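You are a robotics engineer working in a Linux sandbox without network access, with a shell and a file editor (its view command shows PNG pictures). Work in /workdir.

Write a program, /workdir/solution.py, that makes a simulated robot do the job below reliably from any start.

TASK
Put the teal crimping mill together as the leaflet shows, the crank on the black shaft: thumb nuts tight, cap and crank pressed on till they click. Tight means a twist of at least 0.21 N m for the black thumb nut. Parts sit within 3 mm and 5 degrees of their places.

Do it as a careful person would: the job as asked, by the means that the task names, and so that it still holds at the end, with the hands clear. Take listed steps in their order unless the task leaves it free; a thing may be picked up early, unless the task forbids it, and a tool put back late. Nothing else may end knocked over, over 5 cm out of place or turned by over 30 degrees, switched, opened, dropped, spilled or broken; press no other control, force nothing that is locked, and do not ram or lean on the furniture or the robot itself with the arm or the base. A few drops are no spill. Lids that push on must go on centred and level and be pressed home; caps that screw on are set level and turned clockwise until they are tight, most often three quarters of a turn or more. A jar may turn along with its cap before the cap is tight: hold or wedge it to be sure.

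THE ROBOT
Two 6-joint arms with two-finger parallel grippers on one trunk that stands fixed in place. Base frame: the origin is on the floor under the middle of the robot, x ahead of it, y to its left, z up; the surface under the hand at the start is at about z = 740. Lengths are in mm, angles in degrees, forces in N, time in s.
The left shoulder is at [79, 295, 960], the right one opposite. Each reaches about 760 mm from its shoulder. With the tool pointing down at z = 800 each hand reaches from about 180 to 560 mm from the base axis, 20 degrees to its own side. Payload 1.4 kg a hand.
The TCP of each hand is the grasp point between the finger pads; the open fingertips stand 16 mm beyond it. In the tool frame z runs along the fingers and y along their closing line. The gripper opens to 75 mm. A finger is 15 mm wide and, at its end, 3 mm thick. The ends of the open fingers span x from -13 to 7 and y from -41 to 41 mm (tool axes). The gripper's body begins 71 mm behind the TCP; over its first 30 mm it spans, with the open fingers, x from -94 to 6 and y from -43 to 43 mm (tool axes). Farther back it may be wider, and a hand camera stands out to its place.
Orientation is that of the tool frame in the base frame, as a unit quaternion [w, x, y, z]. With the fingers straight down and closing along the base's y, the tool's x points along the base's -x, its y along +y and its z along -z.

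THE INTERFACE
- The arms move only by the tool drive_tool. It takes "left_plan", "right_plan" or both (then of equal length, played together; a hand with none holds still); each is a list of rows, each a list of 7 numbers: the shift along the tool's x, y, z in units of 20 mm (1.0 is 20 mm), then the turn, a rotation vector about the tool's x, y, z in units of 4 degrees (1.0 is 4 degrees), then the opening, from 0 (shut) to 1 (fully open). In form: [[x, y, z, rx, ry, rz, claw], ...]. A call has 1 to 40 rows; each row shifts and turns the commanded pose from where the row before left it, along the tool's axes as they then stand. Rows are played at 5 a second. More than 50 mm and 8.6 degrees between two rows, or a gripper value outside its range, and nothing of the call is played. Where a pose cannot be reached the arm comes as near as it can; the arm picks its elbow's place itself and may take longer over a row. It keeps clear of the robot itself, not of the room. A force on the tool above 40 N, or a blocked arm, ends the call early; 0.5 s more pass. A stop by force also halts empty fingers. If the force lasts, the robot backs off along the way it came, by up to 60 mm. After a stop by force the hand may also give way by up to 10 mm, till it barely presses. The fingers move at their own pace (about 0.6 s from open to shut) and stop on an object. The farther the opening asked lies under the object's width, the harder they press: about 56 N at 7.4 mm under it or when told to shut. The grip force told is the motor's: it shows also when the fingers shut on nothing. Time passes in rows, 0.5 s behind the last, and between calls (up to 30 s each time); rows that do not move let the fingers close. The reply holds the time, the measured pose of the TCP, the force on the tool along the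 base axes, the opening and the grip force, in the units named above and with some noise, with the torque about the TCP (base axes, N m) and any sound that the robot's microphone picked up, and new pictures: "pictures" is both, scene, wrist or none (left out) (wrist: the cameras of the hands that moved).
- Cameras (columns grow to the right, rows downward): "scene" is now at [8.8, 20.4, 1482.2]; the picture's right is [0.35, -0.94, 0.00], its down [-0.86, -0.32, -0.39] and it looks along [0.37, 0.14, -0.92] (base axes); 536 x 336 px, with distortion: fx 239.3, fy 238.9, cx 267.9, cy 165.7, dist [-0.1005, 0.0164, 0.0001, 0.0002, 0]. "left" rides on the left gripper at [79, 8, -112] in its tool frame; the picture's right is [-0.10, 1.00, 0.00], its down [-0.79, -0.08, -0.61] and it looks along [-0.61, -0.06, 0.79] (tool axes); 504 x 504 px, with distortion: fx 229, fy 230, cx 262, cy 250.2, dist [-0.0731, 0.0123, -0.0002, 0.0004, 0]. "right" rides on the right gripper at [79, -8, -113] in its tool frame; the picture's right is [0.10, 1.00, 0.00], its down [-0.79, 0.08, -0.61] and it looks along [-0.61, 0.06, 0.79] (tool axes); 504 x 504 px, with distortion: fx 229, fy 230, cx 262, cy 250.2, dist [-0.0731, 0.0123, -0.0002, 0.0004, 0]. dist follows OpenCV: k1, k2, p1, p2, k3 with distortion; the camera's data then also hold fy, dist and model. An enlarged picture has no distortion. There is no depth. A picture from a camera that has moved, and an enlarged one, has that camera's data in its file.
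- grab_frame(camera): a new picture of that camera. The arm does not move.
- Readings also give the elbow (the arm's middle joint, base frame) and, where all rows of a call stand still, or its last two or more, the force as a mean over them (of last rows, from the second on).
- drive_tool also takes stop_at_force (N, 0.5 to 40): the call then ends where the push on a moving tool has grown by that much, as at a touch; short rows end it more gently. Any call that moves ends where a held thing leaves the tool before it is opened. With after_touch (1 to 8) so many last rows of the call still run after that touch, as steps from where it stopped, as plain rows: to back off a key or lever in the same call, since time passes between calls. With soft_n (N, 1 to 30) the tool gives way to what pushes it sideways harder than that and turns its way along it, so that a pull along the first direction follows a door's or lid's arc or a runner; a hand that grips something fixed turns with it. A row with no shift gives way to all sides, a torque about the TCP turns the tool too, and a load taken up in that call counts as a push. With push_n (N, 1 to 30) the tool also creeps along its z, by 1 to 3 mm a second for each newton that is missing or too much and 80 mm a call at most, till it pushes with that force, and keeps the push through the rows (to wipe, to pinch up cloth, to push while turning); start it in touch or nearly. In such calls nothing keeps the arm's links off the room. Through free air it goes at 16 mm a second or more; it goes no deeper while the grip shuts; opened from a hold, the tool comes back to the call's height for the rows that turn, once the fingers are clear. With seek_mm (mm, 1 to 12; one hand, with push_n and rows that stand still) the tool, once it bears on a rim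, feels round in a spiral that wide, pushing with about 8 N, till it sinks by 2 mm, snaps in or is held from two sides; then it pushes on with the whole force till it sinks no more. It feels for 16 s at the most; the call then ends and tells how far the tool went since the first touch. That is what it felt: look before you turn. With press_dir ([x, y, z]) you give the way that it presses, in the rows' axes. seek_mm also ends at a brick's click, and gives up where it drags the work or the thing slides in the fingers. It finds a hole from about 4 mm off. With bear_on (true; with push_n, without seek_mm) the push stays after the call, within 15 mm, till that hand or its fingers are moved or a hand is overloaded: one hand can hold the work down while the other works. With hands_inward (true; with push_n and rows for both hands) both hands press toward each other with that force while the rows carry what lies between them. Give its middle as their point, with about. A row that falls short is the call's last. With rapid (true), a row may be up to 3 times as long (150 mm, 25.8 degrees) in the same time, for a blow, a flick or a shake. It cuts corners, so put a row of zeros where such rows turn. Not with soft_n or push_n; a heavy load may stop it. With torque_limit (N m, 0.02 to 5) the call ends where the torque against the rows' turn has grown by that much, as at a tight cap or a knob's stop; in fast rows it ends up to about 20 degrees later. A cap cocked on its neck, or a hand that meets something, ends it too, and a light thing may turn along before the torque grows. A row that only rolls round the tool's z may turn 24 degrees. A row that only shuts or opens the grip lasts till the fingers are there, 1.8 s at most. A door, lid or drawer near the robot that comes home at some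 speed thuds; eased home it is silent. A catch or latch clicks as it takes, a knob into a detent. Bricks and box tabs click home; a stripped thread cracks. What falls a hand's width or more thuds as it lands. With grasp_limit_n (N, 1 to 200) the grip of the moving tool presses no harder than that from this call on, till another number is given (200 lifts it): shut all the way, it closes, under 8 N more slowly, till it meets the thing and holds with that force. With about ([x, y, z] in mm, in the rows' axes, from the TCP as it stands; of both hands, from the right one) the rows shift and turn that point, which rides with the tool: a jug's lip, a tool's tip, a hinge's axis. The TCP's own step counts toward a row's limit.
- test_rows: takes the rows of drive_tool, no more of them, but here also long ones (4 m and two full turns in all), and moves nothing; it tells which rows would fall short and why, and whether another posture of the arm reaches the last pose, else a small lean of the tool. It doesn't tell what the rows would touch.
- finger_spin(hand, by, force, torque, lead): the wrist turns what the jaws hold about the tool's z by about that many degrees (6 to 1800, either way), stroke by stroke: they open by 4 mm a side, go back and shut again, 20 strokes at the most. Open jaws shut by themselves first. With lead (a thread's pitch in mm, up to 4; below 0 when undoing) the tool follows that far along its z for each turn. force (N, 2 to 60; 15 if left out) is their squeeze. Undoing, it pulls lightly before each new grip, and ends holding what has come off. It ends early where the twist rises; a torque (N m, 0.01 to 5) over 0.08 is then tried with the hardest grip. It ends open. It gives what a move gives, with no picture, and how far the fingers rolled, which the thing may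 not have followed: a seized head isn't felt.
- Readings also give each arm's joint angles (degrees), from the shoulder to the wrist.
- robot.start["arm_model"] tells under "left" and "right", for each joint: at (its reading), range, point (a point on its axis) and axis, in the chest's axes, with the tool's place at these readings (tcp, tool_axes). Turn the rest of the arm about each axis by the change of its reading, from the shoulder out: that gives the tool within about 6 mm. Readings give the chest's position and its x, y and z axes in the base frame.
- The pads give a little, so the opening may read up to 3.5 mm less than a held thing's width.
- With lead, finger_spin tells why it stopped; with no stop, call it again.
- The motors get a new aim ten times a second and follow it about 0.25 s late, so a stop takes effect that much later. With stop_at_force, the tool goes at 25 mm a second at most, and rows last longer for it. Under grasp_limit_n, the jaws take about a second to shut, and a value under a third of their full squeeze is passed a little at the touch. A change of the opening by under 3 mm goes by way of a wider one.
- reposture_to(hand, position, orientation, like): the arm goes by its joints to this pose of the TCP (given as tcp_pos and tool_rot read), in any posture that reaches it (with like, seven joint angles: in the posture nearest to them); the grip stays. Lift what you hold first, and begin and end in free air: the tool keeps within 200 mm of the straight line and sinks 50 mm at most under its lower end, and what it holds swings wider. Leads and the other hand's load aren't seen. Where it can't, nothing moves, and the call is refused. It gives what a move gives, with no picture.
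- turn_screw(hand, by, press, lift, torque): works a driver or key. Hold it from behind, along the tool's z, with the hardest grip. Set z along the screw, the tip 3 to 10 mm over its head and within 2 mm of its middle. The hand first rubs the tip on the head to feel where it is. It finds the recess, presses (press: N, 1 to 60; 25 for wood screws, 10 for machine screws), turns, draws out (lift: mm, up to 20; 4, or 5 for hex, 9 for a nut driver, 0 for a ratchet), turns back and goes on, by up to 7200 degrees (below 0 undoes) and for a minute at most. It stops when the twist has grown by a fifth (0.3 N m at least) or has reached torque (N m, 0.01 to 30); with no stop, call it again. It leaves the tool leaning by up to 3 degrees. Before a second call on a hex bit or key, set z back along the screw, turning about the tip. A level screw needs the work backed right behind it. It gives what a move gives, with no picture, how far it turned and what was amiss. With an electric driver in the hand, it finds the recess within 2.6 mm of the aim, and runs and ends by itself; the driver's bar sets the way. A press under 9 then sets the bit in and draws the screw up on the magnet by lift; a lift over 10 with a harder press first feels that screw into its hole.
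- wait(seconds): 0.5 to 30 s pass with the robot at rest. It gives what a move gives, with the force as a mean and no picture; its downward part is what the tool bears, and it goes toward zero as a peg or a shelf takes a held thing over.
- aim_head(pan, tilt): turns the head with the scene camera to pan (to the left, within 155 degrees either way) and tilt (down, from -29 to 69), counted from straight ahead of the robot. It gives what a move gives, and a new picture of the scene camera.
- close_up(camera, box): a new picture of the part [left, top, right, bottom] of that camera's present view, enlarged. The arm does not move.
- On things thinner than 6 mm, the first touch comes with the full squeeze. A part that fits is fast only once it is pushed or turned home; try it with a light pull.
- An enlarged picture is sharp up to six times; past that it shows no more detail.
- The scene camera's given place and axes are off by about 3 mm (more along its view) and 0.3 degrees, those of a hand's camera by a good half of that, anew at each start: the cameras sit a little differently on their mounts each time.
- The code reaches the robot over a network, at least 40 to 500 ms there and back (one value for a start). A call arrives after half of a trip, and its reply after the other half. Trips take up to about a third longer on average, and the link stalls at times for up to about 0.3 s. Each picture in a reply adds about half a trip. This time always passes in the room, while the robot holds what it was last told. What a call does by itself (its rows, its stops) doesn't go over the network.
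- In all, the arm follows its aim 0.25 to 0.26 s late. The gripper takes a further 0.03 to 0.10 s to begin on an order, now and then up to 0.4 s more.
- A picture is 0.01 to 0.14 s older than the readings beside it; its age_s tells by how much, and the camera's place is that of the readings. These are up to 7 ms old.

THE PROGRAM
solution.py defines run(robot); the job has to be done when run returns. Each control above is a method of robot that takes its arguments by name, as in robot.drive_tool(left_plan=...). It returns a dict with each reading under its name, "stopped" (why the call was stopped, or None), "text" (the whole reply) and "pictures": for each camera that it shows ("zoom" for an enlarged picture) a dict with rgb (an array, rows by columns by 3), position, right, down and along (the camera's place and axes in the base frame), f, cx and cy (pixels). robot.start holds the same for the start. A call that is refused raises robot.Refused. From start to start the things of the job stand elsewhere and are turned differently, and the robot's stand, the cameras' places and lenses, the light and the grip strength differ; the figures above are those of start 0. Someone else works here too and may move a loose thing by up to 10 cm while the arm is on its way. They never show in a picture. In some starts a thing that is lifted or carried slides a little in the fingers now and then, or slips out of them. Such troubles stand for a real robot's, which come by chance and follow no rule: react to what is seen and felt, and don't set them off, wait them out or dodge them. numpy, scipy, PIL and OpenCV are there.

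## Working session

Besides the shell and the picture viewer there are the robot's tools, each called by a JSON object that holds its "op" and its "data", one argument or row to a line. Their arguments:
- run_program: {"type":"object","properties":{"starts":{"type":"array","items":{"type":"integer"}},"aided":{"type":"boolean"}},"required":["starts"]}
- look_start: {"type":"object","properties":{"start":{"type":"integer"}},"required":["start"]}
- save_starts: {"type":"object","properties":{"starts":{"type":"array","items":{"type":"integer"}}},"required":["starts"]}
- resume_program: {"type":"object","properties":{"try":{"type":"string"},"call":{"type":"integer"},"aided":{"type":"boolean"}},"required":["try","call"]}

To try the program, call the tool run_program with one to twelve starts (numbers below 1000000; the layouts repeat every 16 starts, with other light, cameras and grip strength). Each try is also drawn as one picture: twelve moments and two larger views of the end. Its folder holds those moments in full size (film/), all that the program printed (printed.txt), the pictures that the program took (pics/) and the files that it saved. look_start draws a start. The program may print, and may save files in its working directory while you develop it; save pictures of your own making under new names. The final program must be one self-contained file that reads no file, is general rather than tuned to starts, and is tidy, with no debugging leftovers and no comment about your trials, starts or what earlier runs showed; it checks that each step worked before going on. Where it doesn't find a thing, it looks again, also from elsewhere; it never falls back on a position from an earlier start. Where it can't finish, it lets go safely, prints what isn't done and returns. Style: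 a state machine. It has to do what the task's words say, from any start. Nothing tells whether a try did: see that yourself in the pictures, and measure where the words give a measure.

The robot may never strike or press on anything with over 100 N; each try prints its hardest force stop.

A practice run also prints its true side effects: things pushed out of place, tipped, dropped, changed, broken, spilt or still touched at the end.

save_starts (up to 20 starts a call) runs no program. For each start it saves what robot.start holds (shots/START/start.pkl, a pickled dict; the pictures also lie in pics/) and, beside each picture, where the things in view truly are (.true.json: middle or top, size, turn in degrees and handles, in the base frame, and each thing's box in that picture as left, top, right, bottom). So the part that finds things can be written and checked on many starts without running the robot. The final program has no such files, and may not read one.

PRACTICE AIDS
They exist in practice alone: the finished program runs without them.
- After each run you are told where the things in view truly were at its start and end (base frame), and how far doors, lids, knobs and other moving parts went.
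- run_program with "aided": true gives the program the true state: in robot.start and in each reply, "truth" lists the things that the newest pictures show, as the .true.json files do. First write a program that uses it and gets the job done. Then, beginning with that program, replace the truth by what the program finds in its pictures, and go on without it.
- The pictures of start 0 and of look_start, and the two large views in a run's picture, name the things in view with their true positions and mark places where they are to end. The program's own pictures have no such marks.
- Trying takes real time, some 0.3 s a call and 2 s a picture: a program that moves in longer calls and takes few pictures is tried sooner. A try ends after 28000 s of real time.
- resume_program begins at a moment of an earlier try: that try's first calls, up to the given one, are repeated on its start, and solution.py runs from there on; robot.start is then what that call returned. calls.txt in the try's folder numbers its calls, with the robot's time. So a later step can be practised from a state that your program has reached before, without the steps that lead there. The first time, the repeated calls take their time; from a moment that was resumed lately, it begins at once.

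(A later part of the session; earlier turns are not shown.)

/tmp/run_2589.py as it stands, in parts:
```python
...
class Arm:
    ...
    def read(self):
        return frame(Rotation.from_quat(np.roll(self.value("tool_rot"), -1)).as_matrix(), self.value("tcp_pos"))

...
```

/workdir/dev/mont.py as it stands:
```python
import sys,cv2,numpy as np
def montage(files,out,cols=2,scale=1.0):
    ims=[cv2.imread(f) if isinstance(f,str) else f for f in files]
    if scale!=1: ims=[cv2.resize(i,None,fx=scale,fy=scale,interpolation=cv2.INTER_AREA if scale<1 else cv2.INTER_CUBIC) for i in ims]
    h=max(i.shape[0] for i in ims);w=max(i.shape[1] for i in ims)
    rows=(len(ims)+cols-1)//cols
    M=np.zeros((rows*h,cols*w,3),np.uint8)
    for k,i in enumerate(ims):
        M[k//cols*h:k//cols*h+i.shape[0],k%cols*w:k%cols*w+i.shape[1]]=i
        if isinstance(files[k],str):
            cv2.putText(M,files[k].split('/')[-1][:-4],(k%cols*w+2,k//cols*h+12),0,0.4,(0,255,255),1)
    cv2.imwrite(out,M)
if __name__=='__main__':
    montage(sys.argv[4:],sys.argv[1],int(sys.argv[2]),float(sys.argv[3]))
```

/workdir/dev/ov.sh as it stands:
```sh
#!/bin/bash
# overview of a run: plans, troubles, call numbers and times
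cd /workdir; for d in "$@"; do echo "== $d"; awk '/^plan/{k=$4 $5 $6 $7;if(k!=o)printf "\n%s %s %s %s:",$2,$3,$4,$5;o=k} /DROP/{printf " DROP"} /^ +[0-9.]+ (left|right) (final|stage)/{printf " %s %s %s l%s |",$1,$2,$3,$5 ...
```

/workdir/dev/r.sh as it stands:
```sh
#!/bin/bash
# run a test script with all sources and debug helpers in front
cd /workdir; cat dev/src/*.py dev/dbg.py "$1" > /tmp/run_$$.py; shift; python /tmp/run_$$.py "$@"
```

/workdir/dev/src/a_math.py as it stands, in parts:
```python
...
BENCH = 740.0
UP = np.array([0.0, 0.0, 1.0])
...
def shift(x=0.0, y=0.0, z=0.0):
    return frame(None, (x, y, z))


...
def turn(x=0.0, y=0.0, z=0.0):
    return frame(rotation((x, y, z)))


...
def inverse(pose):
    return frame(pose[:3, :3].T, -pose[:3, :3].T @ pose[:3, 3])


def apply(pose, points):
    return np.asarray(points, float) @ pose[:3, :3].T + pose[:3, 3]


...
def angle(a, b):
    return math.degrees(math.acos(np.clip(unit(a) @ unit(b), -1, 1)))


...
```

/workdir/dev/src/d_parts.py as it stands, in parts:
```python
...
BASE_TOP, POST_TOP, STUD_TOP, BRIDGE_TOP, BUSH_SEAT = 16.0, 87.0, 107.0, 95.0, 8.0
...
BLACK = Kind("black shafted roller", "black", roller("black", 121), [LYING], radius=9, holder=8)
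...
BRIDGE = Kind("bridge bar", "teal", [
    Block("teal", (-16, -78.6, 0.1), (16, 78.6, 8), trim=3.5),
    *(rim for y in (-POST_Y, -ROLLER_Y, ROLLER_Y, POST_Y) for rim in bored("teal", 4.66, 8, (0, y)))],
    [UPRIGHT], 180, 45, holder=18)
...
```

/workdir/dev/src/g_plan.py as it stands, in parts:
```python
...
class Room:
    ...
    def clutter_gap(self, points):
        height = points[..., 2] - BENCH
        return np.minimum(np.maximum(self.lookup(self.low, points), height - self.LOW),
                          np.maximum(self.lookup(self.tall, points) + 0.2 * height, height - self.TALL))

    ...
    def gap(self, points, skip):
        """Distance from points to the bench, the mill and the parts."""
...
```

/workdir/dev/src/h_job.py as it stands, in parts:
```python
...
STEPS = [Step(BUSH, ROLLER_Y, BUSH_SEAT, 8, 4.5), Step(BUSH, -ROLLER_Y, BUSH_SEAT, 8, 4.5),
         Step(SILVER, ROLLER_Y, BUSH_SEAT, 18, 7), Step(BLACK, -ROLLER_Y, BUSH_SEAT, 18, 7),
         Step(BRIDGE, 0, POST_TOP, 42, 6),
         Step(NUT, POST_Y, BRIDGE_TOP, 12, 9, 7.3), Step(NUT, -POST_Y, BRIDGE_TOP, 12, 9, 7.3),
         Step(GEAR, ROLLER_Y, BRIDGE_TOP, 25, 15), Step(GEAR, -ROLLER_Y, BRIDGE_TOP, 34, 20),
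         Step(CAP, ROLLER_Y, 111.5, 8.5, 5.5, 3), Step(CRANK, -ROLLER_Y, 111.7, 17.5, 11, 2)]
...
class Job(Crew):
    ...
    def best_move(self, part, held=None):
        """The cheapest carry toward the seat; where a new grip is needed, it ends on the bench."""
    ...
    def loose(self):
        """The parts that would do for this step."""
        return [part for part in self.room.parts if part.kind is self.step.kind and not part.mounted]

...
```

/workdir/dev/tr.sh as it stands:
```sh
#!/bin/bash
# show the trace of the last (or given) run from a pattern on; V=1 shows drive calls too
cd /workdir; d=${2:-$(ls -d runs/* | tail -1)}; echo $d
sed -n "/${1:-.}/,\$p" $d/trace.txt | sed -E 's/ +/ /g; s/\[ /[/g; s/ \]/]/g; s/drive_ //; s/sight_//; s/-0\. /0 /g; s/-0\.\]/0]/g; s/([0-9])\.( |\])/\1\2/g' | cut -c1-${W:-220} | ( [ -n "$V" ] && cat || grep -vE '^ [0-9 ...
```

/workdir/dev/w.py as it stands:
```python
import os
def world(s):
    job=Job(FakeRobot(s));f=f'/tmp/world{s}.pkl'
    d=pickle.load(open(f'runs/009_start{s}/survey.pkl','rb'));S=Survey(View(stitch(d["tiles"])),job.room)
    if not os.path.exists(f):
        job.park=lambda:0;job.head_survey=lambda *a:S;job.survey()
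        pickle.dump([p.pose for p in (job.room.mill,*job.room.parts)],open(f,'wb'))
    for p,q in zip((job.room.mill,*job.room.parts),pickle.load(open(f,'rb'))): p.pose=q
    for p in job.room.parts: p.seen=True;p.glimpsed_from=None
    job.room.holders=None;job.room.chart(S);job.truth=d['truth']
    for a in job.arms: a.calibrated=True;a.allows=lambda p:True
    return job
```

{"op": "run_program", "data": {
  "starts": [0,1,2,3],
  "aided": true
}}

```text
start 0: the program ran to its end; ended at 521 s after 202 calls; force stops 0; side effects: none; picture: runs/032_start0/film.png
truly, at the start (base frame, mm): brass bush middle [267.0, 141.0, 749.0], turned -162.0 degrees; silver shafted roller middle [496.0, 193.0, 754.0], turned -16.0 degrees; nylon gear middle [205.0, -10.0, 748.0], turned -87.0 degrees; brass bush middle [459.0, 68.0, 749.0], turned -110.0 degrees; black shafted roller middle [397.0, 342.0, 808.0], turned -91.0 degrees; nylon gear middle [499.0, 6.0, 748.0], turned -119.0 degrees; bridge bar middle [323.0, -151.0, 762.0], turned -118.0 degrees; black thumb nut middle [324.0, 348.0, 748.0], turned -80.0 degrees; black thumb nut middle [297.0, 82.0, 748.0], turned -90.0 degrees; red shaft cap middle [326.0, 158.0, 746.0], turned -87.0 degrees; red crank middle [255.0, -190.0, 756.0], turned 128.0 degrees; parts board middle [299.0, -139.0, 752.0], turned -118.0 degrees; roller block middle [397.0, 307.0, 753.0], turned -91.0 degrees; pink crepe daisy middle [363.0, 460.0, 781.0], turned -90.0 degrees; white crepe daisy middle [438.0, 460.0, 781.0], turned -90.0 degrees; stem block middle [398.0, 500.0, 757.0], turned -90.0 degrees
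truly, at the end (base frame, mm): brass bush middle [378.0, 55.0, 757.0], turned 126.0 degrees; silver shafted roller middle [496.0, 193.0, 754.0], turned -16.0 degrees; nylon gear middle [205.0, -10.0, 748.0], turned -87.0 degrees; brass bush middle [459.0, 62.0, 749.0], turned 4.0 degrees; black shafted roller middle [397.0, 342.0, 808.0], turned -91.0 degrees; nylon gear middle [499.0, 6.0, 748.0], turned -119.0 degrees; bridge bar middle [323.0, -151.0, 762.0], turned -118.0 degrees; black thumb nut middle [324.0, 348.0, 748.0], turned -80.0 degrees; black thumb nut middle [297.0, 82.0, 748.0], turned -90.0 degrees; red shaft cap middle [326.0, 158.0, 746.0], turned -87.0 degrees; red crank middle [255.0, -190.0, 756.0], turned 128.0 degrees; large petal middle [254.0, -550.0, 767.0], turned 0.0 degrees; large petal middle [254.0, -480.0, 767.0], turned 0.0 degrees; name plate middle [248.0, 515.0, 769.0], turned -90.0 degrees; large petal middle [254.0, -620.0, 767.0], turned 0.0 degrees; petal drying bar middle [223.0, -515.0, 750.0], turned -90.0 degrees
Trouble: dropped on purpose.
Trouble: dropped on purpose.
Trouble: no hand can take the brass bush from where it lies.
Trouble: no hand can take the brass bush from where it lies.
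Trouble: no hand can take the brass bush from where it lies.
Trouble: no hand can take the brass bush from where it lies.
Trouble: no hand can take the brass bush from where it lies.
Trouble: no hand can take the brass bush from where it lies.
Trouble: no hand can take the brass bush from where it lies.
Trouble: no hand can take the brass bush from where it lies.
Trouble: no hand can take the brass bush from where it lies.
Trouble: no hand can take the brass bush from where it lies.
Not done: brass bush (right), silver shafted roller (left), black shafted roller (right), bridge bar, thumb nut (left), thumb nut (right), gear (left), gear (right), shaft cap (left), crank (right)

start 1: the program ran to its end; ended at 1893 s after 638 calls; force stops 0; side effects: none; picture: runs/032_start1/film.png
truly, at the start (base frame, mm): brass bush middle [375.0, 348.0, 749.0], turned 104.0 degrees; silver shafted roller middle [279.0, 211.0, 754.0], turned 151.0 degrees; nylon gear middle [312.0, -57.0, 748.0], turned 68.0 degrees; brass bush middle [593.0, 41.0, 749.0], turned 128.0 degrees; black shafted roller middle [523.0, 290.0, 808.0], turned -64.0 degrees; nylon gear middle [421.0, -97.0, 748.0], turned -76.0 degrees; bridge bar middle [546.0, -179.0, 762.0], turned -97.0 degrees; black thumb nut middle [309.0, 82.0, 748.0], turned 67.0 degrees; black thumb nut middle [388.0, 51.0, 748.0], turned 175.0 degrees; red shaft cap middle [401.0, 125.0, 746.0], turned 85.0 degrees; red crank middle [302.0, -197.0, 749.0], turned -1.0 degrees; roller block middle [538.0, 258.0, 753.0], turned -64.0 degrees; parts board middle [520.0, -175.0, 752.0], turned -97.0 degrees; pink crepe daisy middle [463.0, 460.0, 781.0], turned -90.0 degrees; large petal middle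 [354.0, -410.0, 767.0], turned 0.0 degrees; name plate middle [348.0, 515.0, 769.0], turned -90.0 degrees
truly, at the end (base frame, mm): brass bush middle [477.0, 55.0, 757.0], turned -53.0 degrees; silver shafted roller middle [477.0, 55.0, 804.0], turned 111.0 degrees; nylon gear middle [312.0, -57.0, 748.0], turned 68.0 degrees; brass bush middle [478.0, 25.0, 757.0], turned -174.0 degrees; black shafted roller middle [766.0, 490.0, 754.0], turned -122.0 degrees; nylon gear middle [421.0, -97.0, 748.0], turned -76.0 degrees; bridge bar middle [546.0, -179.0, 762.0], turned -97.0 degrees; black thumb nut middle [309.0, 82.0, 748.0], turned 67.0 degrees; black thumb nut middle [388.0, 51.0, 748.0], turned 175.0 degrees; red shaft cap middle [401.0, 125.0, 746.0], turned 85.0 degrees; red crank middle [302.0, -197.0, 749.0], turned -1.0 degrees; large petal middle [354.0, -550.0, 767.0], turned 0.0 degrees; name plate middle [348.0, 515.0, 769.0], turned -90.0 degrees; large petal middle [354.0, -480.0, 767.0], turned 0.0 degrees; large petal middle [354.0, -620.0, 767.0], turned 0.0 degrees; petal drying bar middle [323.0, -515.0, 750.0], turned -90.0 degrees
Trouble: dropped on purpose.
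Trouble: dropped on purpose.
Trouble: dropped on purpose.
Trouble: dropped on purpose.
Trouble: no hand gets near the black shafted roller.
Trouble: no hand gets near the black shafted roller.
Trouble: a black shafted roller is not found.
Trouble: a black shafted roller is not found.
Trouble: the black shafted roller is not where it seemed to be.
Trouble: a black shafted roller is not found.
Trouble: a black shafted roller is not found.
Trouble: a black shafted roller is not found.
Trouble: a black shafted roller is not found.
Trouble: a black shafted roller is not found.
Not done: black shafted roller (right), bridge bar, thumb nut (left), thumb nut (right), gear (left), gear (right), shaft cap (left), crank (right)

start 2: the program ran to its end; ended at 2442 s after 1107 calls; force stops 0; side effects: none; picture: runs/032_start2/film.png
truly, at the start (base frame, mm): brass bush middle [390.0, 308.0, 749.0], turned 131.0 degrees; silver shafted roller middle [588.0, 321.0, 754.0], turned 72.0 degrees; nylon gear middle [369.0, -193.0, 748.0], turned -36.0 degrees; brass bush middle [321.0, 269.0, 749.0], turned -12.0 degrees; black shafted roller middle [522.0, 219.0, 808.0], turned -94.0 degrees; nylon gear middle [402.0, 157.0, 748.0], turned 87.0 degrees; bridge bar middle [521.0, -262.0, 762.0], turned -84.0 degrees; black thumb nut middle [313.0, 121.0, 748.0], turned -86.0 degrees; black thumb nut middle [549.0, -9.0, 748.0], turned -162.0 degrees; red shaft cap middle [312.0, -79.0, 746.0], turned -140.0 degrees; red crank middle [372.0, -3.0, 749.0], turned -9.0 degrees; name plate middle [348.0, 465.0, 769.0], turned -90.0 degrees; slotted block middle [348.0, 465.0, 749.0], turned -90.0 degrees; pink crepe daisy middle [463.0, 410.0, 781.0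], turned -90.0 degrees; dry foam block middle [353.0, 685.0, 766.0], turned -88.0 degrees; stem block middle [498.0, 450.0, 757.0], turned -90.0 degrees
truly, at the end (base frame, mm): brass bush middle [478.0, 5.0, 757.0], turned -106.0 degrees; silver shafted roller middle [478.0, 5.0, 804.0], turned -138.0 degrees; nylon gear middle [478.0, -25.0, 843.0], turned -86.0 degrees; brass bush middle [477.0, -25.0, 757.0], turned -121.0 degrees; black shafted roller middle [478.0, -25.0, 808.0], turned -95.0 degrees; nylon gear middle [478.0, 5.0, 843.0], turned 86.0 degrees; bridge bar middle [477.0, -11.0, 831.0], turned 90.0 degrees; black thumb nut middle [478.0, 54.0, 850.0], turned -45.0 degrees; black thumb nut middle [478.0, -75.0, 843.0], turned -158.0 degrees; red shaft cap middle [478.0, 5.0, 858.0], turned -89.0 degrees; red crank middle [617.0, -107.0, 755.0], turned 79.0 degrees; large petal middle [354.0, -530.0, 767.0], turned 0.0 degrees; large petal middle [354.0, -600.0, 767.0], turned 0.0 degrees; large petal middle [354.0, -460.0, 767.0], turned 0.0 degrees; name plate middle [348.0, 465.0, 769.0], turned -90.0 degrees; petal drying bar middle [323.0, -565.0, 750.0], turned -90.0 degrees
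Trouble: dropped on purpose.
Trouble: dropped on purpose.
Trouble: dropped on purpose.
Trouble: dropped on purpose.
Trouble: dropped on purpose.
Trouble: dropped on purpose.
Trouble: dropped on purpose.
Trouble: dropped on purpose.
Trouble: dropped on purpose.
Trouble: no hand can take the gear from where it lies.
Trouble: dropped on purpose.
Trouble: dropped on purpose.
Trouble: no hand gets near the crank.
Trouble: no hand gets near the crank.
Trouble: a crank is not found.
Trouble: a crank is not found.
Trouble: a crank is not found.
Trouble: a crank is not found.
Trouble: a crank is not found.
Trouble: a crank is not found.
Trouble: a crank is not found.
Not done: crank (right)

start 3: the program ran to its end; ended at 2334 s after 1205 calls; force stops 0; side effects: none; picture: runs/032_start3/film.png
truly, at the start (base frame, mm): brass bush middle [403.0, 181.0, 749.0], turned -147.0 degrees; silver shafted roller middle [531.0, -86.0, 754.0], turned 0.0 degrees; nylon gear middle [578.0, -200.0, 748.0], turned -48.0 degrees; brass bush middle [427.0, 271.0, 749.0], turned -178.0 degrees; black shafted roller middle [493.0, 187.0, 808.0], turned -53.0 degrees; nylon gear middle [340.0, -198.0, 748.0], turned 30.0 degrees; bridge bar middle [496.0, -297.0, 762.0], turned -79.0 degrees; black thumb nut middle [589.0, 19.0, 748.0], turned -47.0 degrees; black thumb nut middle [318.0, -76.0, 748.0], turned -108.0 degrees; red shaft cap middle [274.0, -55.0, 746.0], turned 35.0 degrees; red crank middle [290.0, -362.0, 749.0], turned -173.0 degrees; parts board middle [469.0, -303.0, 752.0], turned -79.0 degrees; large petal middle [304.0, -510.0, 767.0], turned 0.0 degrees; large petal middle [434.0, -510.0, 767.0], turned 0.0 degrees; roller block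 middle [514.0, 159.0, 753.0], turned -53.0 degrees; pink crepe daisy middle [413.0, 360.0, 781.0], turned -90.0 degrees
truly, at the end (base frame, mm): brass bush middle [403.0, -68.0, 765.0], turned -168.0 degrees; silver shafted roller middle [428.0, -45.0, 804.0], turned 130.0 degrees; nylon gear middle [428.0, -44.0, 843.0], turned -122.0 degrees; brass bush middle [428.0, -45.0, 757.0], turned 22.0 degrees; black shafted roller middle [453.0, -108.0, 770.0], turned 35.0 degrees; nylon gear middle [358.0, -168.0, 748.0], turned 33.0 degrees; bridge bar middle [428.0, -59.0, 831.0], turned 90.0 degrees; black thumb nut middle [428.0, 4.0, 850.0], turned -29.0 degrees; black thumb nut middle [428.0, -124.0, 850.0], turned -67.0 degrees; red shaft cap middle [274.0, -55.0, 746.0], turned 35.0 degrees; red crank middle [290.0, -362.0, 749.0], turned -173.0 degrees; large petal middle [304.0, -510.0, 767.0], turned 0.0 degrees; large petal middle [304.0, -580.0, 767.0], turned 0.0 degrees; large petal middle [304.0, -650.0, 767.0], turned 0.0 degrees; dry foam block middle [303.0, 635.0, 766.0], turned -88.0 degrees; petal drying bar middle [273.0, -615.0, 750.0], turned -90.0 degrees
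Trouble: dropped on purpose.
Trouble: dropped on purpose.
Trouble: no hand can take the brass bush from where it lies.
Trouble: no hand can take the brass bush from where it lies.
Trouble: no hand can take the brass bush from where it lies.
Trouble: dropped on purpose.
Trouble: dropped on purpose.
Trouble: the black shafted roller does not go into its place.
Trouble: something holds up the left hand.
Trouble: the black shafted roller does not go into its place.
Trouble: the black shafted roller does not go into its place.
Trouble: the black shafted roller is not seen on its seat.
Trouble: the black shafted roller is not where it was.
Trouble: dropped on purpose.
Trouble: the bridge bar is not seen in the fingers.
Trouble: dropped on purpose.
Trouble: dropped on purpose.
Trouble: the right hand was stopped: stopped in row 11 (right hand): the held thing left the tool; the commanded pose is now the measured one.
Trouble: dropped on purpose.
Trouble: no hand can take the gear from where it lies.
Trouble: no hand can take the gear from where it lies.
Trouble: no hand can take the gear from where it lies.
Trouble: no hand can take the gear from where it lies.
Trouble: no hand can take the gear from where it lies.
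Trouble: no hand can take the gear from where it lies.
Trouble: no hand can take the gear from where it lies.
Trouble: no hand can take the gear from where it lies.
Trouble: no hand can take the gear from where it lies.
Trouble: no hand can take the gear from where it lies.
Trouble: no hand can take the gear from where it lies.
Not done: gear (right), shaft cap (left), crank (right)
```

```bash
cd /workdir; dev/ov.sh 032_start0 032_start1 032_start2 032_start3 | cut -c1-420; for s in 0 1 2 3; do echo S$s; grep -A14 DROP runs/032_start$s/trace.txt | grep -E "DROP" | tr '\n' ';' | sed -E 's/ +/ /g'; echo; done
```

```text
== 032_start0
 sur1
[8] t=6 brass bush: 0.7 left final l0 | app15 DROP <dropped on purpose> rec30 sur32 exa40 0.7 left final l0 | app44 ins55 rel66 h-0.4 sur71
[79] t=160 brass bush: 1.3 left final l12 | app81 DROP <dropped on purpose> rec92 sur94 exa102 <no hand can take the brass bush from where it lies> rec104 sur104 exa113 <no hand can take the brass bush from where it lies> rec115 sur115 exa123 <no hand can take the brass bush from where it lies> rec125 sur125 exa133 <no hand can take the brass bush from where it lies> rec135 sur135 exa144 <no hand can take the brass b
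== 032_start1
 sur1
[15] t=38 brass bush: 0.7 left final l0 | app22 DROP <dropped on purpose> rec33 sur35 exa44 1.2 left final l12 | app48 ins60 rel71 h-0.7 sur76
[85] t=179 brass bush: 1.3 left final l38 | app87 DROP <dropped on purpose> rec100 sur102 exa110 1.4 left final l32 | app114 ins127 rel138 h-0.1 sur143
[151] t=292 silver shafted: exa151 1.6 left final l60 | app155 DROP <dropped on purpose> rec166 sur168 exa183 1.8 left final l48 | app187 8.6 right stage l115 | app198 put207 sur214 1.7 right final l68 | app224 ins236 rel245 h-0.1 sur250
[258] t=505 black shafted: 0.1 left final l22 | app260 DROP <dropped on purpose> rec272 sur274 exa296 <no hand gets near the black shafted roller> rec296 sur296 exa317 <no hand gets near the black shafted roller> rec317 sur317 sea338 <a black shafted roller is not found> rec356 sur356 sea378 <a black shafted roller is not found> rec398 sur398 sea421 exa433 <the black shafted roller is not where it seemed to be> rec43
== 032_start2
 sur1
[8] t=6 brass bush: 0.7 left final l0 | app15 DROP <dropped on purpose> rec29 sur31 exa39 0.7 left final l0 | app43 ins54 rel65 h-0.1 sur70
[80] t=165 brass bush: 1.3 left final l38 | app82 DROP <dropped on purpose> rec97 sur99 exa107 1.3 left final l38 | app111 ins122 rel137 h-0.5 sur142
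[150] t=289 silver shafted: 8.7 left stage l115 | app152 put163 sur169 1.7 left final l68 | app179 DROP <dropped on purpose> rec190 sur192 exa200 2.8 left final l68 | app204 ins216 rel227 h-0.2 sur232
[241] t=448 black shafted: 0.1 left final l22 | app243 DROP <dropped on purpose> rec258 sur260 exa268 0.0 right final l12 | app280 ins298 rel319 h-1.4 sur324
[332] t=599 bridge bar: 3.2 right final l32 | app334 DROP <dropped on purpose> rec345 sur347 exa355 3.3 right final l32 | app359 ins370 rel395 h0.3 sur400
[408] t=720 thumb nut: 0.2 left final l0 | app410 DROP <dropped on purpose> rec424 sur426 exa434 0.1 left final l0 | app438 ins449 rel456 scr459 sur459
[467] t=819 thumb nut: 2.2 right final l44 | app469 DROP <dropped on purpose> rec483 sur486 exa494 0.9 right final l22 | app500 ins511 rel520 scr523 sur523
[531] t=940 gear (left): 0.1 right final l22 | app533 DROP <dropped on purpose> rec549 sur551 exa559 0.1 left final l22 | app565 ins576 rel587 h0.4 sur592
[600] t=1064 gear (right): 0.3 right final l32 | app602 DROP <dropped on purpose> rec613 sur615 exa624 <no hand can take the gear from where it lies> rec627 sur627 exa635 0.2 left final l22 | 0.3 left final l32 | 0.3 right final l22 | app642 ins653 rel684 h0.7 sur689
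[697] t=1244 shaft cap: 0.7 left final l22 | app699 DROP <dropped on purpose> rec715 sur717 exa727 0.7 left final l22 | 0.7 right final l22 | app733 ins744 rel753 h0.5 sur765
[774] t=1372 crank (right): exa774 3.6 right final l60 | 4.1 left final l90 | app780 DROP <dropped on purpose> rec791 sur793 exa801 <no hand gets near the crank> rec801 sur801 exa808 <no hand gets near the crank> rec808 sur808 sea829 <a crank is not found> rec848 sur848 sea870 <a crank is not found> rec889 sur889 sea912 <a crank is not found> rec931 sur931 sea953 <a crank is not found> rec977 sur977 sea999 <a crank i
== 032_start3
 sur1
[8] t=6 brass bush: 0.7 left final l0 | app15 DROP <dropped on purpose> rec29 sur31 exa40 0.7 left final l0 | app44 ins57 rel68 h-0.5 sur73
[83] t=181 brass bush: 1.3 left final l38 | app85 DROP <dropped on purpose> rec99 sur101 exa109 <no hand can take the brass bush from where it lies> rec111 sur111 exa119 <no hand can take the brass bush from where it lies> rec122 sur122 exa130 <no hand can take the brass bush from where it lies> rec132 sur132 exa141 1.3 left final l38 | app145 ins156 rel167 h1.1 sur172
[181] t=380 silver shafted: 1.7 right final l68 | app188 DROP <dropped on purpose> rec203 sur205 exa213 1.8 right final l60 | app218 ins231 rel246 h-0.1 sur251
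[259] t=510 black shafted: 0.1 left final l22 | app261 DROP <dropped on purpose> rec272 sur274 exa283 0.0 right final l12 | 0.0 right final l12 | 0.0 right final l12 | 0.0 right final l12 | 0.1 left final l22 | app292 ins309 <the black shafted roller does not go into its place> rec383 <something holds up the left hand> rec388 ins398 <the black shafted roller does not go into its place> rec474 ins483 <the black shafte
[716] t=1316 bridge bar: 3.2 right final l32 | app718 DROP <dropped on purpose> rec729 sur731 exa739 12.3 right stage l25 | app743 <the bridge bar is not seen in the fingers> rec751 sur753 exa761 12.3 right stage l25 | app765 put775 sur781 3.0 right final l32 | app791 ins803 rel824 h0.3 sur829
[837] t=1530 thumb nut: 0.2 right final l0 | app839 DROP <dropped on purpose> rec850 sur852 exa860 1.0 left final l44 | app865 ins878 rel886 scr889 sur889
[897] t=1649 thumb nut: 2.4 left final l90 | app899 DROP <dropped on purpose> rec914 sur916 exa925 0.3 right final l22 | app930 <the right hand was stopped: stopped in row 11 (right hand): > rec941 sur943 exa953 0.2 right final l0 | app959 ins973 rel983 scr986 sur986
[995] t=1834 gear (left): 0.0 right final l12 | app997 DROP <dropped on purpose> rec1010 sur1012 exa1021 0.1 right final l22 | app1027 ins1042 rel1055 h0.4 sur1060
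[1069] t=1951 gear (right): exa1069 <no hand can take the gear from where it lies> rec1073 sur1073 exa1083 <no hand can take the gear from where it lies> rec1086 sur1086 exa1095 <no hand can take the gear from where it lies> rec1099 sur1099 exa1109 <no hand can take the gear from where it lies> rec1112 sur1112 exa1121 <no hand can take the gear from where it lies> rec1124 sur1124 exa1133 <no hand can take the gear fr
S0
 DROP brass bush 4 13 [442. 67.9 778.1]; DROP brass bush 3 9 [421.2 55.2 788.9];
S1
 DROP brass bush 29 35 [444.8 75.4 859.1]; DROP brass bush 8 10 [484.6 29.4 785.5]; DROP silver shafted roller 22 25 [449.4 67.1 860.9]; DROP black shafted roller 4 21 [513.8 270. 878.1];
S2
 DROP brass bush 13 31 [409.3 228.7 834.1]; DROP brass bush 16 23 [370.1 48.8 849.4]; DROP silver shafted roller 10 28 [376.8 190.3 822. ]; DROP black shafted roller 17 21 [436.5 -42.8 878. ]; DROP bridge bar 9 39 [ 482.6 -194.2 835.7]; DROP thumb nut 10 16 [375.4 86. 841.2]; DROP thumb nut 7 24 [523.8 -24.9 845. ]; DROP gear 5 12 [399.3 -99.9 827.3]; DROP gear 3 17 [ 399.1 -100.1 818.1]; DROP shaft cap 4 20 [321.1 -77.3 807.4]; DROP crank 18 26 [ 491.1 -52.7 1069.3];
S3
 DROP brass bush 28 37 [410.8 -39.3 914.5]; DROP brass bush 7 16 [405. 48.2 840.7]; DROP silver shafted roller 6 26 [520.1 -87.3 814.1]; DROP black shafted roller 13 25 [418. 30.1 944.2]; DROP bridge bar 22 33 [ 441.5 -143. 893.3]; DROP thumb nut 12 14 [405.2 -2.4 871.5]; DROP thumb nut 31 43 [ 365. -137.6 1035.6]; DROP gear 3 12 [ 360.3 -178.9 805.4];
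```

```bash
cd /workdir; W=170 dev/tr.sh 'survey .94' runs/032_start0 | grep -v "residual\|^ [0-9]* aim" | head -24; echo; W=170 dev/tr.sh 'survey .1060' runs/032_start3 | grep -v "residual\|^ [0-9]* aim" | head -28
```

```text
runs/032_start0
survey [94] t=189 brass bush (right)
 found brass bush 0.63 [463.3 64 749] -1.0
 found brass bush 0.23 [634.5 -540.1 750.3] 0.4
 found brass bush 0.23 [484.9 498.8 750.3] 0.4
 found brass bush 0.21 [485.1 585.9 750.3] 0.4
 found brass bush 0.19 [396.2 507.2 750.3] 0.4
 found brass bush 0.02 [417.5 274.3 751] 0.0
 truth [378.0, 55.0, 757.0] tilt 0 yaw 126.0 z [748.0, 766.0]
 truth [459.0, 62.0, 749.0] tilt 180 yaw 4.0 z [740.0, 758.0]
 believed [463.3 64 749] tilt 180 glimpsed 
plan [102] t=197 brass bush (right)
examine [102] t=197 brass bush (right)
 104_1 best_fit sup 0.51 n96 d [0.2 -0.3 -1.8 -0.1 -0.1 0.1]
 104_2 best_fit sup 0.75 n87 d [0.5 -0.4 -1.8 0.1 -0.1 -0.1]
 104_3 best_fit sup 0.40 n101 d [-0.9 -1.3 -1.8 0 0 -6.9]
 104_4 best_fit sup 0.37 n100 d [0.8 0.2 -1.7 0 0 3.7]
 104_5 best_fit sup 0.32 n104 d [-1 0.7 1.1 0.1 0 -0.4]
 fallen 0 0.69 [465.6 60.8 743.6] [0 0 -1]
 104_6 best_fit sup 0.40 n94 d [2.9 -1.3 1.8 3.1 -2 4.1]
 104_7 best_fit sup 0.38 n94 d [-3.1 1.3 5.3 -1.8 4.7 -3.6]
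 104_8 best_fit sup 0.56 n95 d [1.1 -0.9 -1.2 -2.4 0 -1.6]
 104_9 best_fit sup 0.75 n87 d [3.6 -2 -4.8 3.1 6 0]
 104_10 best_fit sup 0.37 n99 d [0.9 0 -4.2 3.1 2.4 1]

runs/032_start3
survey [1060] t=1941 gear (right)
 found gear 0.53 [374.9 -77.9 768.2] -0.5
 found gear 0.42 [446.1 -115.4 768.2] -0.5
 found gear 0.4 [360.9 -178.6 748] 1.0
 found gear 0.28 [483.4 549.5 752.2] -0.5
 found gear 0.23 [395.8 576.6 752.2] -0.5
 found gear 0.14 [695.5 -430.5 752.2] -0.5
 found gear 0.11 [206.8 -446 748] -1.0
 found gear 0.0 [521.4 380.9 748] -1.0
plan [1069] t=1951 gear (right)
examine [1069] t=1951 gear (right)
 1073_1 best_fit sup 0.09 n135 d [0.4 0.4 -0.1 0 0 1.3]
 1073_2 best_fit sup 0.07 n144 d [-3.5 -2.4 0.3 0 0 -0.4]
 1073_3 best_fit sup 0.05 n137 d [1.1 1 -0.1 0 0 1.7]
 1073_4 best_fit sup 0.02 n140 d [0.8 -0.4 0.1 0 0 0.5]
 1073_5 best_fit sup 0.00 n112 d [0.2 0.1 0 0 0 -1]
 fallen 0 0.14 [389.6 -61.8 752.8] [0 0.9 -0.5]
 1073_6 best_fit sup 0.06 n112 d [0.3 0.5 -0.1 0.3 -0.1 0.1]
 1073_7 best_fit sup 0.54 n139 d [1.6 -2.8 -1.9 -0.3 -11.5 -3.5]
 1073_8 best_fit sup 0.05 n137 d [1.1 4.9 -1.5 -2.7 2.3 -4.8]
 1073_9 best_fit sup 0.12 n122 d [-0.2 0.1 1.3 -0.3 0.9 6.8]
 1073_10 best_fit sup 0.17 n94 d [1.2 -3.9 -0.1 0.3 -0.6 -0.1]
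 fallen 8 0.49 [395.3 -96.2 754.3] [-0.1 1 -0.2]
plan [1073] t=1970 gear (right)
 !! no hand can take the gear from where it lies
recover [1073] t=1970 gear (right)
survey [1073] t=1970 gear (right)
```

```bash
cd /workdir; W=170 dev/tr.sh 'examine .102' runs/032_start0 | grep -v "residual\|^ [0-9]* aim\|best_fit" | head -12; echo; W=150 dev/tr.sh 'insert .156' runs/032_start3 | grep -v "residual\|^ [0-9]* aim\|best_fit\|found" | sed -n '1,32p'; ls runs/032_start3/ov | grep -E "^(17[0-2]|1073_7)"
```

```text
runs/032_start0
examine [102] t=197 brass bush (right)
 fallen 0 0.69 [465.6 60.8 743.6] [0 0 -1]
 fallen 8 0.69 [463.9 62 746.6] [0 0 -1]
 truth [378.0, 55.0, 757.0] tilt 0 yaw 126.0 z [748.0, 766.0]
 truth [459.0, 62.0, 749.0] tilt 180 yaw 4.0 z [740.0, 758.0]
 believed [465.3 61.7 749] tilt 180 
plan [104] t=215 brass bush (right)
 !! no hand can take the brass bush from where it lies
recover [104] t=215 brass bush (right)
survey [104] t=215 brass bush (right)
 truth [378.0, 55.0, 757.0] tilt 0 yaw 126.0 z [748.0, 766.0]

runs/032_start3
insert [156] t=345 brass bush (right)
 159_1 mill sup 0.66 n419 d [-0.2 0.3 1 0.1 0.3 0.2]
 159_2 grip sup 0.35 n170 d [0.2 -0.1 -0.1 -0.1 0 0]
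 159_3 grip sup 0.35 n170 d [-0.1 -0.1 0 -0.3 0.4 0.2]
 sink [2.3 -1.2 1.3 -0.1 -0.5 0]
 167_1 mill sup 0.64 n345 d [-0.8 0.2 2.2 -0.1 0.2 0.3]
 167_2 grip sup 0.33 n118 d [-1 0.4 0.3 0 0 0]
 167_3 grip sup 0.32 n114 d [-0.6 0.2 0.2 -0.2 -0.1 0]
 miss [2.8 -1.7 -0.4 -0.2 -0.6 0]
 = off target [2.8 -1.7 -0.4 -0.2 -0.6 0] grip [2.5 -0.6 -1.6 0.3 0.4 -0.2]
 truth [430.0, -76.0, 765.0] tilt 180 yaw 168.0 z [756.0, 774.0] believed [433.4 -85.9 756.6]
release [167] t=363 brass bush (right)
 = off target [0 0 0 0 0 0]
 truth [431.0, -77.0, 765.0] tilt 180 yaw 168.0 z [756.0, 774.0] believed [430.7 -84.2 757]
inspect [170] t=369 brass bush (right)
 172_1 mill sup 0.65 n383 d [-1.6 -1.4 1 0 0.1 -0.1]
 172_2 mounted sup 0.54 n176 d [0.6 -0.9 1.1 0.3 0.3 0]
 height 1.1 -20
 = off target [0 0 1.1 0 0 0]
 truth [431.0, -77.0, 765.0] tilt 180 yaw 168.0 z [756.0, 774.0] believed [430.7 -84.2 758.1]
finish [172] t=369 brass bush (right)
survey [172] t=369 silver shafted roller (left)
plan [181] t=380 silver shafted roller (left)
 183_1 fit_fingers sup 0.73 n84 d [-1.3 -1.1 -0.2 0 0 0]
 184_1 mill sup 0.56 n476 d [-0.7 25.8 5.7 3.9 -0.5 -2.6]
 186_1 mill sup 0.57 n530 d [0.9 -0.9 0.2 0.1 -0.5 -0.1]
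 1.7 right final lean 68 w 28.4 from [533.7 -39.2 754.6] to [430.7 -54.2 748] -20
approach [188] t=397 silver shafted roller (left)
 190_1 part sup 0.43 n138 d [-1.9 -6 -2.7 0.4 -0.1 -0.2]
 190_2 part sup 0.28 n140 d [-2.2 -6.3 -3.1 0.2 -0.1 -0.2]
 likeness [0.44, 0.33]
1073_7_best_fit.jpg
172_1_sight_mill.jpg
172_2_sight_mounted.jpg
```

```bash
cd /workdir; grep -n "^[a-z_]* \[" runs/032_start3/trace.txt | awk -F'[][]' '$2>=292 && $2<=716 {printf "%s%s ",substr($1,index($1,":")+1),$2}' | tr -d ' ' | sed 's/\([0-9]\)\([a-z]\)/\1 \2/g'; echo; W=150 dev/tr.sh 'recover .5[0-9][0-9]' runs/032_start3 | grep -v "residual\|^ [0-9]* aim\|best_fit\|found\|sink\|push\|grip sup\|mill sup\|miss" | sed -n '1,62p' | cut -c1-130
```

```text
approach292 grasp299 carry302 line_up303 insert309 recover383 carry385 recover388 carry389 line_up392 insert398 recover474 carry476 line_up477 insert483 recover553 carry555 line_up556 insert562 release610 inspect613 recover615 survey617 plan625 examine625 plan627 approach629 recover631 survey633 plan642 examine642 plan644 approach646 plan648 approach650 grasp655 put_down658 survey664 plan672 approach674 grasp681 carry684 line_up686 insert692 release703 inspect706 finish708 survey708 plan716
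runs/032_start3
recover [553] t=990 black shafted roller (right)
 554 wait r n0 {'seconds': 0.5} F [0.5 0.5 -0.7] w 34.8
 = off target [-0.5 0.8 30.2 -0.1 -0.4 0] grip [53.3 0.2 -50.1 -0.3 43.6 0.1]
 truth [427.0, -73.0, 837.0] tilt 5 yaw -109.0 z [775.0, 899.0] believed [429.8 -83.4 838.7]
carry [555] t=993 black shafted roller (right)
 = off target [-0.8 -11.3 32.6 -0.2 -0.1 0] grip [53.3 0.2 -50.1 -0.3 43.6 0.1]
line_up [556] t=1005 black shafted roller (right)
 = off target [0.5 0.6 27.6 0.1 -0.2 0] grip [52 0 -46.6 -0.2 39.4 0.1]
 truth [428.0, -74.0, 837.0] tilt 1 yaw -109.0 z [776.0, 897.0] believed [431 -83.7 836.1]
insert [562] t=1015 black shafted roller (right)
 = off target [0.6 -0.2 1.1 -0.2 -0.1 0] grip [53.2 0.1 -49.9 -0.2 42.8 0.1]
 truth [427.0, -75.0, 809.0] tilt 4 yaw -109.0 z [748.0, 871.0] believed [431.2 -84.2 809.6]
release [610] t=1086 black shafted roller (right)
 = off target [0 0 0 0 0 0]
 truth [516.0, -97.0, 756.0] tilt 95 yaw -107.0 z [732.0, 780.0] believed [430.7 -84.2 808.5]
inspect [613] t=1093 black shafted roller (right)
 615_2 mounted sup 0.13 n248 d [-0.8 -0.3 -9 0 -0.3 0]
 !! the black shafted roller is not seen on its seat
recover [615] t=1093 black shafted roller (right)
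 616 wait r n0 {'seconds': 0.5} F [0 -0.5 -0.1] w 34.8
survey [617] t=1098 black shafted roller (right)
 truth [516.0, -97.0, 756.0] tilt 95 yaw -107.0 z [732.0, 780.0]
 believed [497.2 -98.2 754.6] tilt 90 glimpsed 
plan [625] t=1106 black shafted roller (right)
examine [625] t=1106 black shafted roller (right)
 fallen 0 0.27 [494.3 -95.8 756.3] [0 1 0]
 fallen 8 0.31 [420.1 -57.2 811.7] [0.2 -0.1 1]
 truth [516.0, -97.0, 756.0] tilt 95 yaw -107.0 z [732.0, 780.0]
 believed [418.4 -58.7 811.3] tilt 15 propped 
plan [627] t=1123 black shafted roller (right)
 0.0 right final lean 12 w 7.8 from [432.5 -64.5 752.8] to [430.7 -84.2 748] 0
approach [629] t=1123 black shafted roller (right)
 631_1 part sup 0.24 n110 d [-3.8 -3.2 -0.9 -5.2 7.8 -2.9]
 likeness [0.18]
 !! the black shafted roller is not where it was
recover [631] t=1139 black shafted roller (right)
 632 wait r n0 {'seconds': 0.5} F [1.2 2 0.1] w 24.3
survey [633] t=1142 black shafted roller (right)
 truth [516.0, -97.0, 756.0] tilt 95 yaw -107.0 z [732.0, 780.0]
 believed [497.4 -98.3 754.6] tilt 90 glimpsed propped 
plan [642] t=1154 black shafted roller (right)
examine [642] t=1154 black shafted roller (right)
 fallen 0 0.26 [495.9 -98.9 751.5] [0 1 0]
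 fallen 8 0.27 [495.5 -98.9 752.3] [0.1 1 -0.1]
 truth [516.0, -97.0, 756.0] tilt 95 yaw -107.0 z [732.0, 780.0]
 believed [495.9 -98.3 755.9] tilt 95 propped 
plan [644] t=1175 black shafted roller (right)
 14.1 right stage lean 90 w 28.4 from [553 -117.5 761.5] to [278 -95.5 754.6] 45
approach [646] t=1175 black shafted roller (right)
 648_1 part sup 0.36 n126 d [0 -1.3 -6.1 1.4 3.9 -2.6]
 648_2 part sup 0.45 n161 d [-0.6 1.7 8.5 3.3 9.7 -1.1]
 likeness [0.28, 0.35]
 = off target [184 9.9 5.2 -2.5 12.2 70.5]
 truth [516.0, -97.0, 756.0] tilt 95 yaw -107.0 z [732.0, 780.0] believed [518.8 -105.9 754.9]
plan [648] t=1196 black shafted roller (right)
 14.2 right stage lean 90 w 28.4 from [462 -85.6 759.8] to [332.2 -40.4 754.6] 48
approach [650] t=1196 black shafted roller (right)
 652_1 part sup 0.46 n160 d [0.6 -1.8 1.5 0 0.6 -0.2]
 652_2 part sup 0.37 n136 d [0.5 -2.5 1.3 0 0 -0.4]
 likeness [0.37, 0.3]
 = off target [130.2 -46.6 6.3 30.7 46.7 -133.4]
```

```bash
cd /workdir; cat > dev/t_rests.py <<'E'
exec(open('dev/w.py').read())
def scene(s,index):
    job=world(s)
    for step in STEPS[:index]:
        p=next(p for p in job.room.parts if p.kind is step.kind and not p.mounted);p.pose=job.room.mill.pose@step.seat;p.mounted=True;job.done.append((job.todo.pop(0),p))
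    return job,job.loose()[0]
def scatter(job,part,rest,rng,near):
    k=part.kind;m=job.room.mill.pose
    for _ in range(3000):
        xy=apply(m,(rng.uniform(-1,1)*near,rng.uniform(-1,1)*(near+50),0))[:2]
        for fl in (0,BASE_TOP):
            pose=shift(*xy,BENCH+fl)@turn(z=rng.uniform(0,360))@rest;pts=apply(pose,k.points);part.pose=pose
            under=job.room.gap(apply(pose,k.middle)[None]*(1,1,0)+(BENCH+fl)*UP,[part])[0]
            if job.room.gap(pts+0.3*UP,[part]).min()>0 and under<.5 and job.room.clutter_gap(pts).min()>0 and xy[0]<600: return pose
if __name__=='__main__':
  N=int(sys.argv[1])
  for index in map(int,sys.argv[2:]):
    rng=np.random.default_rng(index);t0=time.time();k=STEPS[index].kind
    jobs=[scene(s,index) for s in (0,3,5)]
    for rest in k.rests[bool(k in (BLACK,BRIDGE)):]:
        line=f'{k.name[:8]} tilt{angle(rest[:3,2],UP):.0f}:'
        for n in range(N):
            job,part=jobs[n%3];pose=scatter(job,part,rest,rng,90 if n%2 else 160);m=job.best_move(part)
            rel=apply(inverse(job.room.mill.pose),part.middle)
            line+=f' {m.cost:.0f}'+'>'*(not m.final)+'R'*m.way.rough if np.isfinite(m.cost) else f' X({rel[0]:.0f},{rel[1]:.0f},{rel[2]:.0f})'
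        print(line,f'{time.time()-t0:.0f}s',flush=True)
E
export OMP_NUM_THREADS=1 OPENBLAS_NUM_THREADS=1; (timeout 560 dev/r.sh dev/t_rests.py 6 1 2 4 6 > /tmp/a.txt 2>&1 &  timeout 560 dev/r.sh dev/t_rests.py 6 8 9 10 > /tmp/b.txt 2>&1; wait); cat /tmp/a.txt /tmp/b.txt
```

```text
brass bu tilt0: 2 1 2 2 1 1 13s
brass bu tilt180: X(-112,-7,9) X(75,92,9) X(51,-107,9) X(-52,93,9) X(104,-141,9) X(-33,54,25) 46s
brass bu tilt90: 7> 7> 7> 7> 7> 10> 82s
brass bu tilt64: 2 7> 7> 2 7 5 110s
silver s tilt90: 2 2 7> 2 3 10>R 22s
bridge b tilt0: 3 5 3 3 3 8 22s
thumb nu tilt0: 1 4 1 0 0 1 10s
thumb nu tilt180: X(117,-151,8) X(71,-39,8) X(122,-182,8) X(59,111,8) X(-84,116,8) X(-63,-69,8) 28s
thumb nu tilt90: 2 X(28,26,30) 9>R 9>R 3 7> 44s
thumb nu tilt40: 2 0 0 1 0 2 51s
gear tilt0: 0 0 0 1 0 0 12s
gear tilt180: X(-34,-45,24) X(-73,-38,8) X(-72,-21,8) X(-74,31,8) X(-117,-102,8) X(39,-51,24) 31s
gear tilt118: X(32,67,28) X(-63,-88,12) X(-106,-9,12) X(85,32,12) X(-16,-144,12) X(70,-83,12) 50s
shaft ca tilt0: 1 4 1 1 1 1 11s
shaft ca tilt180: X(67,23,6) X(-74,-36,6) X(-7,123,6) X(-49,-34,6) X(90,-177,6) X(17,-65,22) 30s
shaft ca tilt90: X(55,126,8) X(40,-119,8) X(-103,118,8) X(21,26,24) X(71,-204,8) X(-80,-105,8) 50s
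crank tilt90: 4 X(-29,21,25) 4 5 4 4 13s
crank tilt90: 8> X(-30,-62,25) 2 X(38,82,25) 3 2 24s
crank tilt23: 4 3 2 X(83,-60,17) 1 X(83,-18,17) 34s
crank tilt150: X(92,187,14) X(-40,115,14) X(-130,-11,14) X(-53,114,14) X(-41,-161,14) X(-86,96,14) 50s
```

```bash
cd /workdir; W=130 dev/tr.sh 'survey .101' runs/032_start3 | grep -E "^(examine|approach|grasp)|fallen|believed|truth|likeness|_part|grip sup|part sup" | grep -v "tilt 0 yaw 22" | sed -n '1,32p'; python dev/mont.py /tmp/m.png 3 0.7 $(ls runs/032_start3/ov/14[34]_*best_fit.jpg | head -1) $(ls runs/032_start3/ov/14[6-9]_*sight_part.jpg | head -1) runs/032_start3/ov/172_2_sight_mounted.jpg
```

```text
 truth [389.0, 110.0, 749.0] tilt 180 yaw -178.0 z [740.0, 758.0]
 truth [428.0, -45.0, 757.0] tilt 0 yaw 23.0 z [748.0, 766.0]
 believed [386.8 100.5 749] tilt 0 glimpsed 
examine [109] t=216 brass bush (right)
 fallen 0 0.65 [391 102 746.7] [0 0 -1]
 fallen 8 0.57 [390.7 102.2 739.8] [0 0 1]
 truth [389.0, 110.0, 749.0] tilt 180 yaw -178.0 z [740.0, 758.0]
 truth [428.0, -45.0, 757.0] tilt 0 yaw 23.0 z [748.0, 766.0]
 believed [389.6 101.8 749.1] tilt 180 
 truth [389.0, 110.0, 749.0] tilt 180 yaw -178.0 z [740.0, 758.0]
 truth [428.0, -45.0, 757.0] tilt 0 yaw 23.0 z [748.0, 766.0]
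 believed [389.6 101.8 749.1] tilt 180 glimpsed 
examine [119] t=250 brass bush (right)
 fallen 0 0.67 [392.4 103.4 743.1] [0 0 -1]
 fallen 8 0.67 [392.5 103.4 742.9] [0 0 -1]
 truth [389.0, 110.0, 749.0] tilt 180 yaw -178.0 z [740.0, 758.0]
 truth [428.0, -45.0, 757.0] tilt 0 yaw 23.0 z [748.0, 766.0]
 believed [391.5 103 749] tilt 180 
 truth [389.0, 110.0, 749.0] tilt 180 yaw -178.0 z [740.0, 758.0]
 truth [428.0, -45.0, 757.0] tilt 0 yaw 23.0 z [748.0, 766.0]
 believed [391.5 103 749] tilt 180 glimpsed 
examine [130] t=279 brass bush (right)
 fallen 0 0.68 [390.7 104.7 743.8] [0 0 -1]
 fallen 8 0.68 [390.9 105 743.1] [0 0 -1]
 truth [389.0, 110.0, 749.0] tilt 180 yaw -178.0 z [740.0, 758.0]
 truth [428.0, -45.0, 757.0] tilt 0 yaw 23.0 z [748.0, 766.0]
 believed [391 104.2 749] tilt 180 
 truth [389.0, 110.0, 749.0] tilt 180 yaw -178.0 z [740.0, 758.0]
 truth [428.0, -45.0, 757.0] tilt 0 yaw 23.0 z [748.0, 766.0]
 believed [391 104.2 749] tilt 180 glimpsed 
examine [141] t=310 brass bush (right)
 fallen 0 0.51 [388.8 104.3 747.5] [0 0 1]
```

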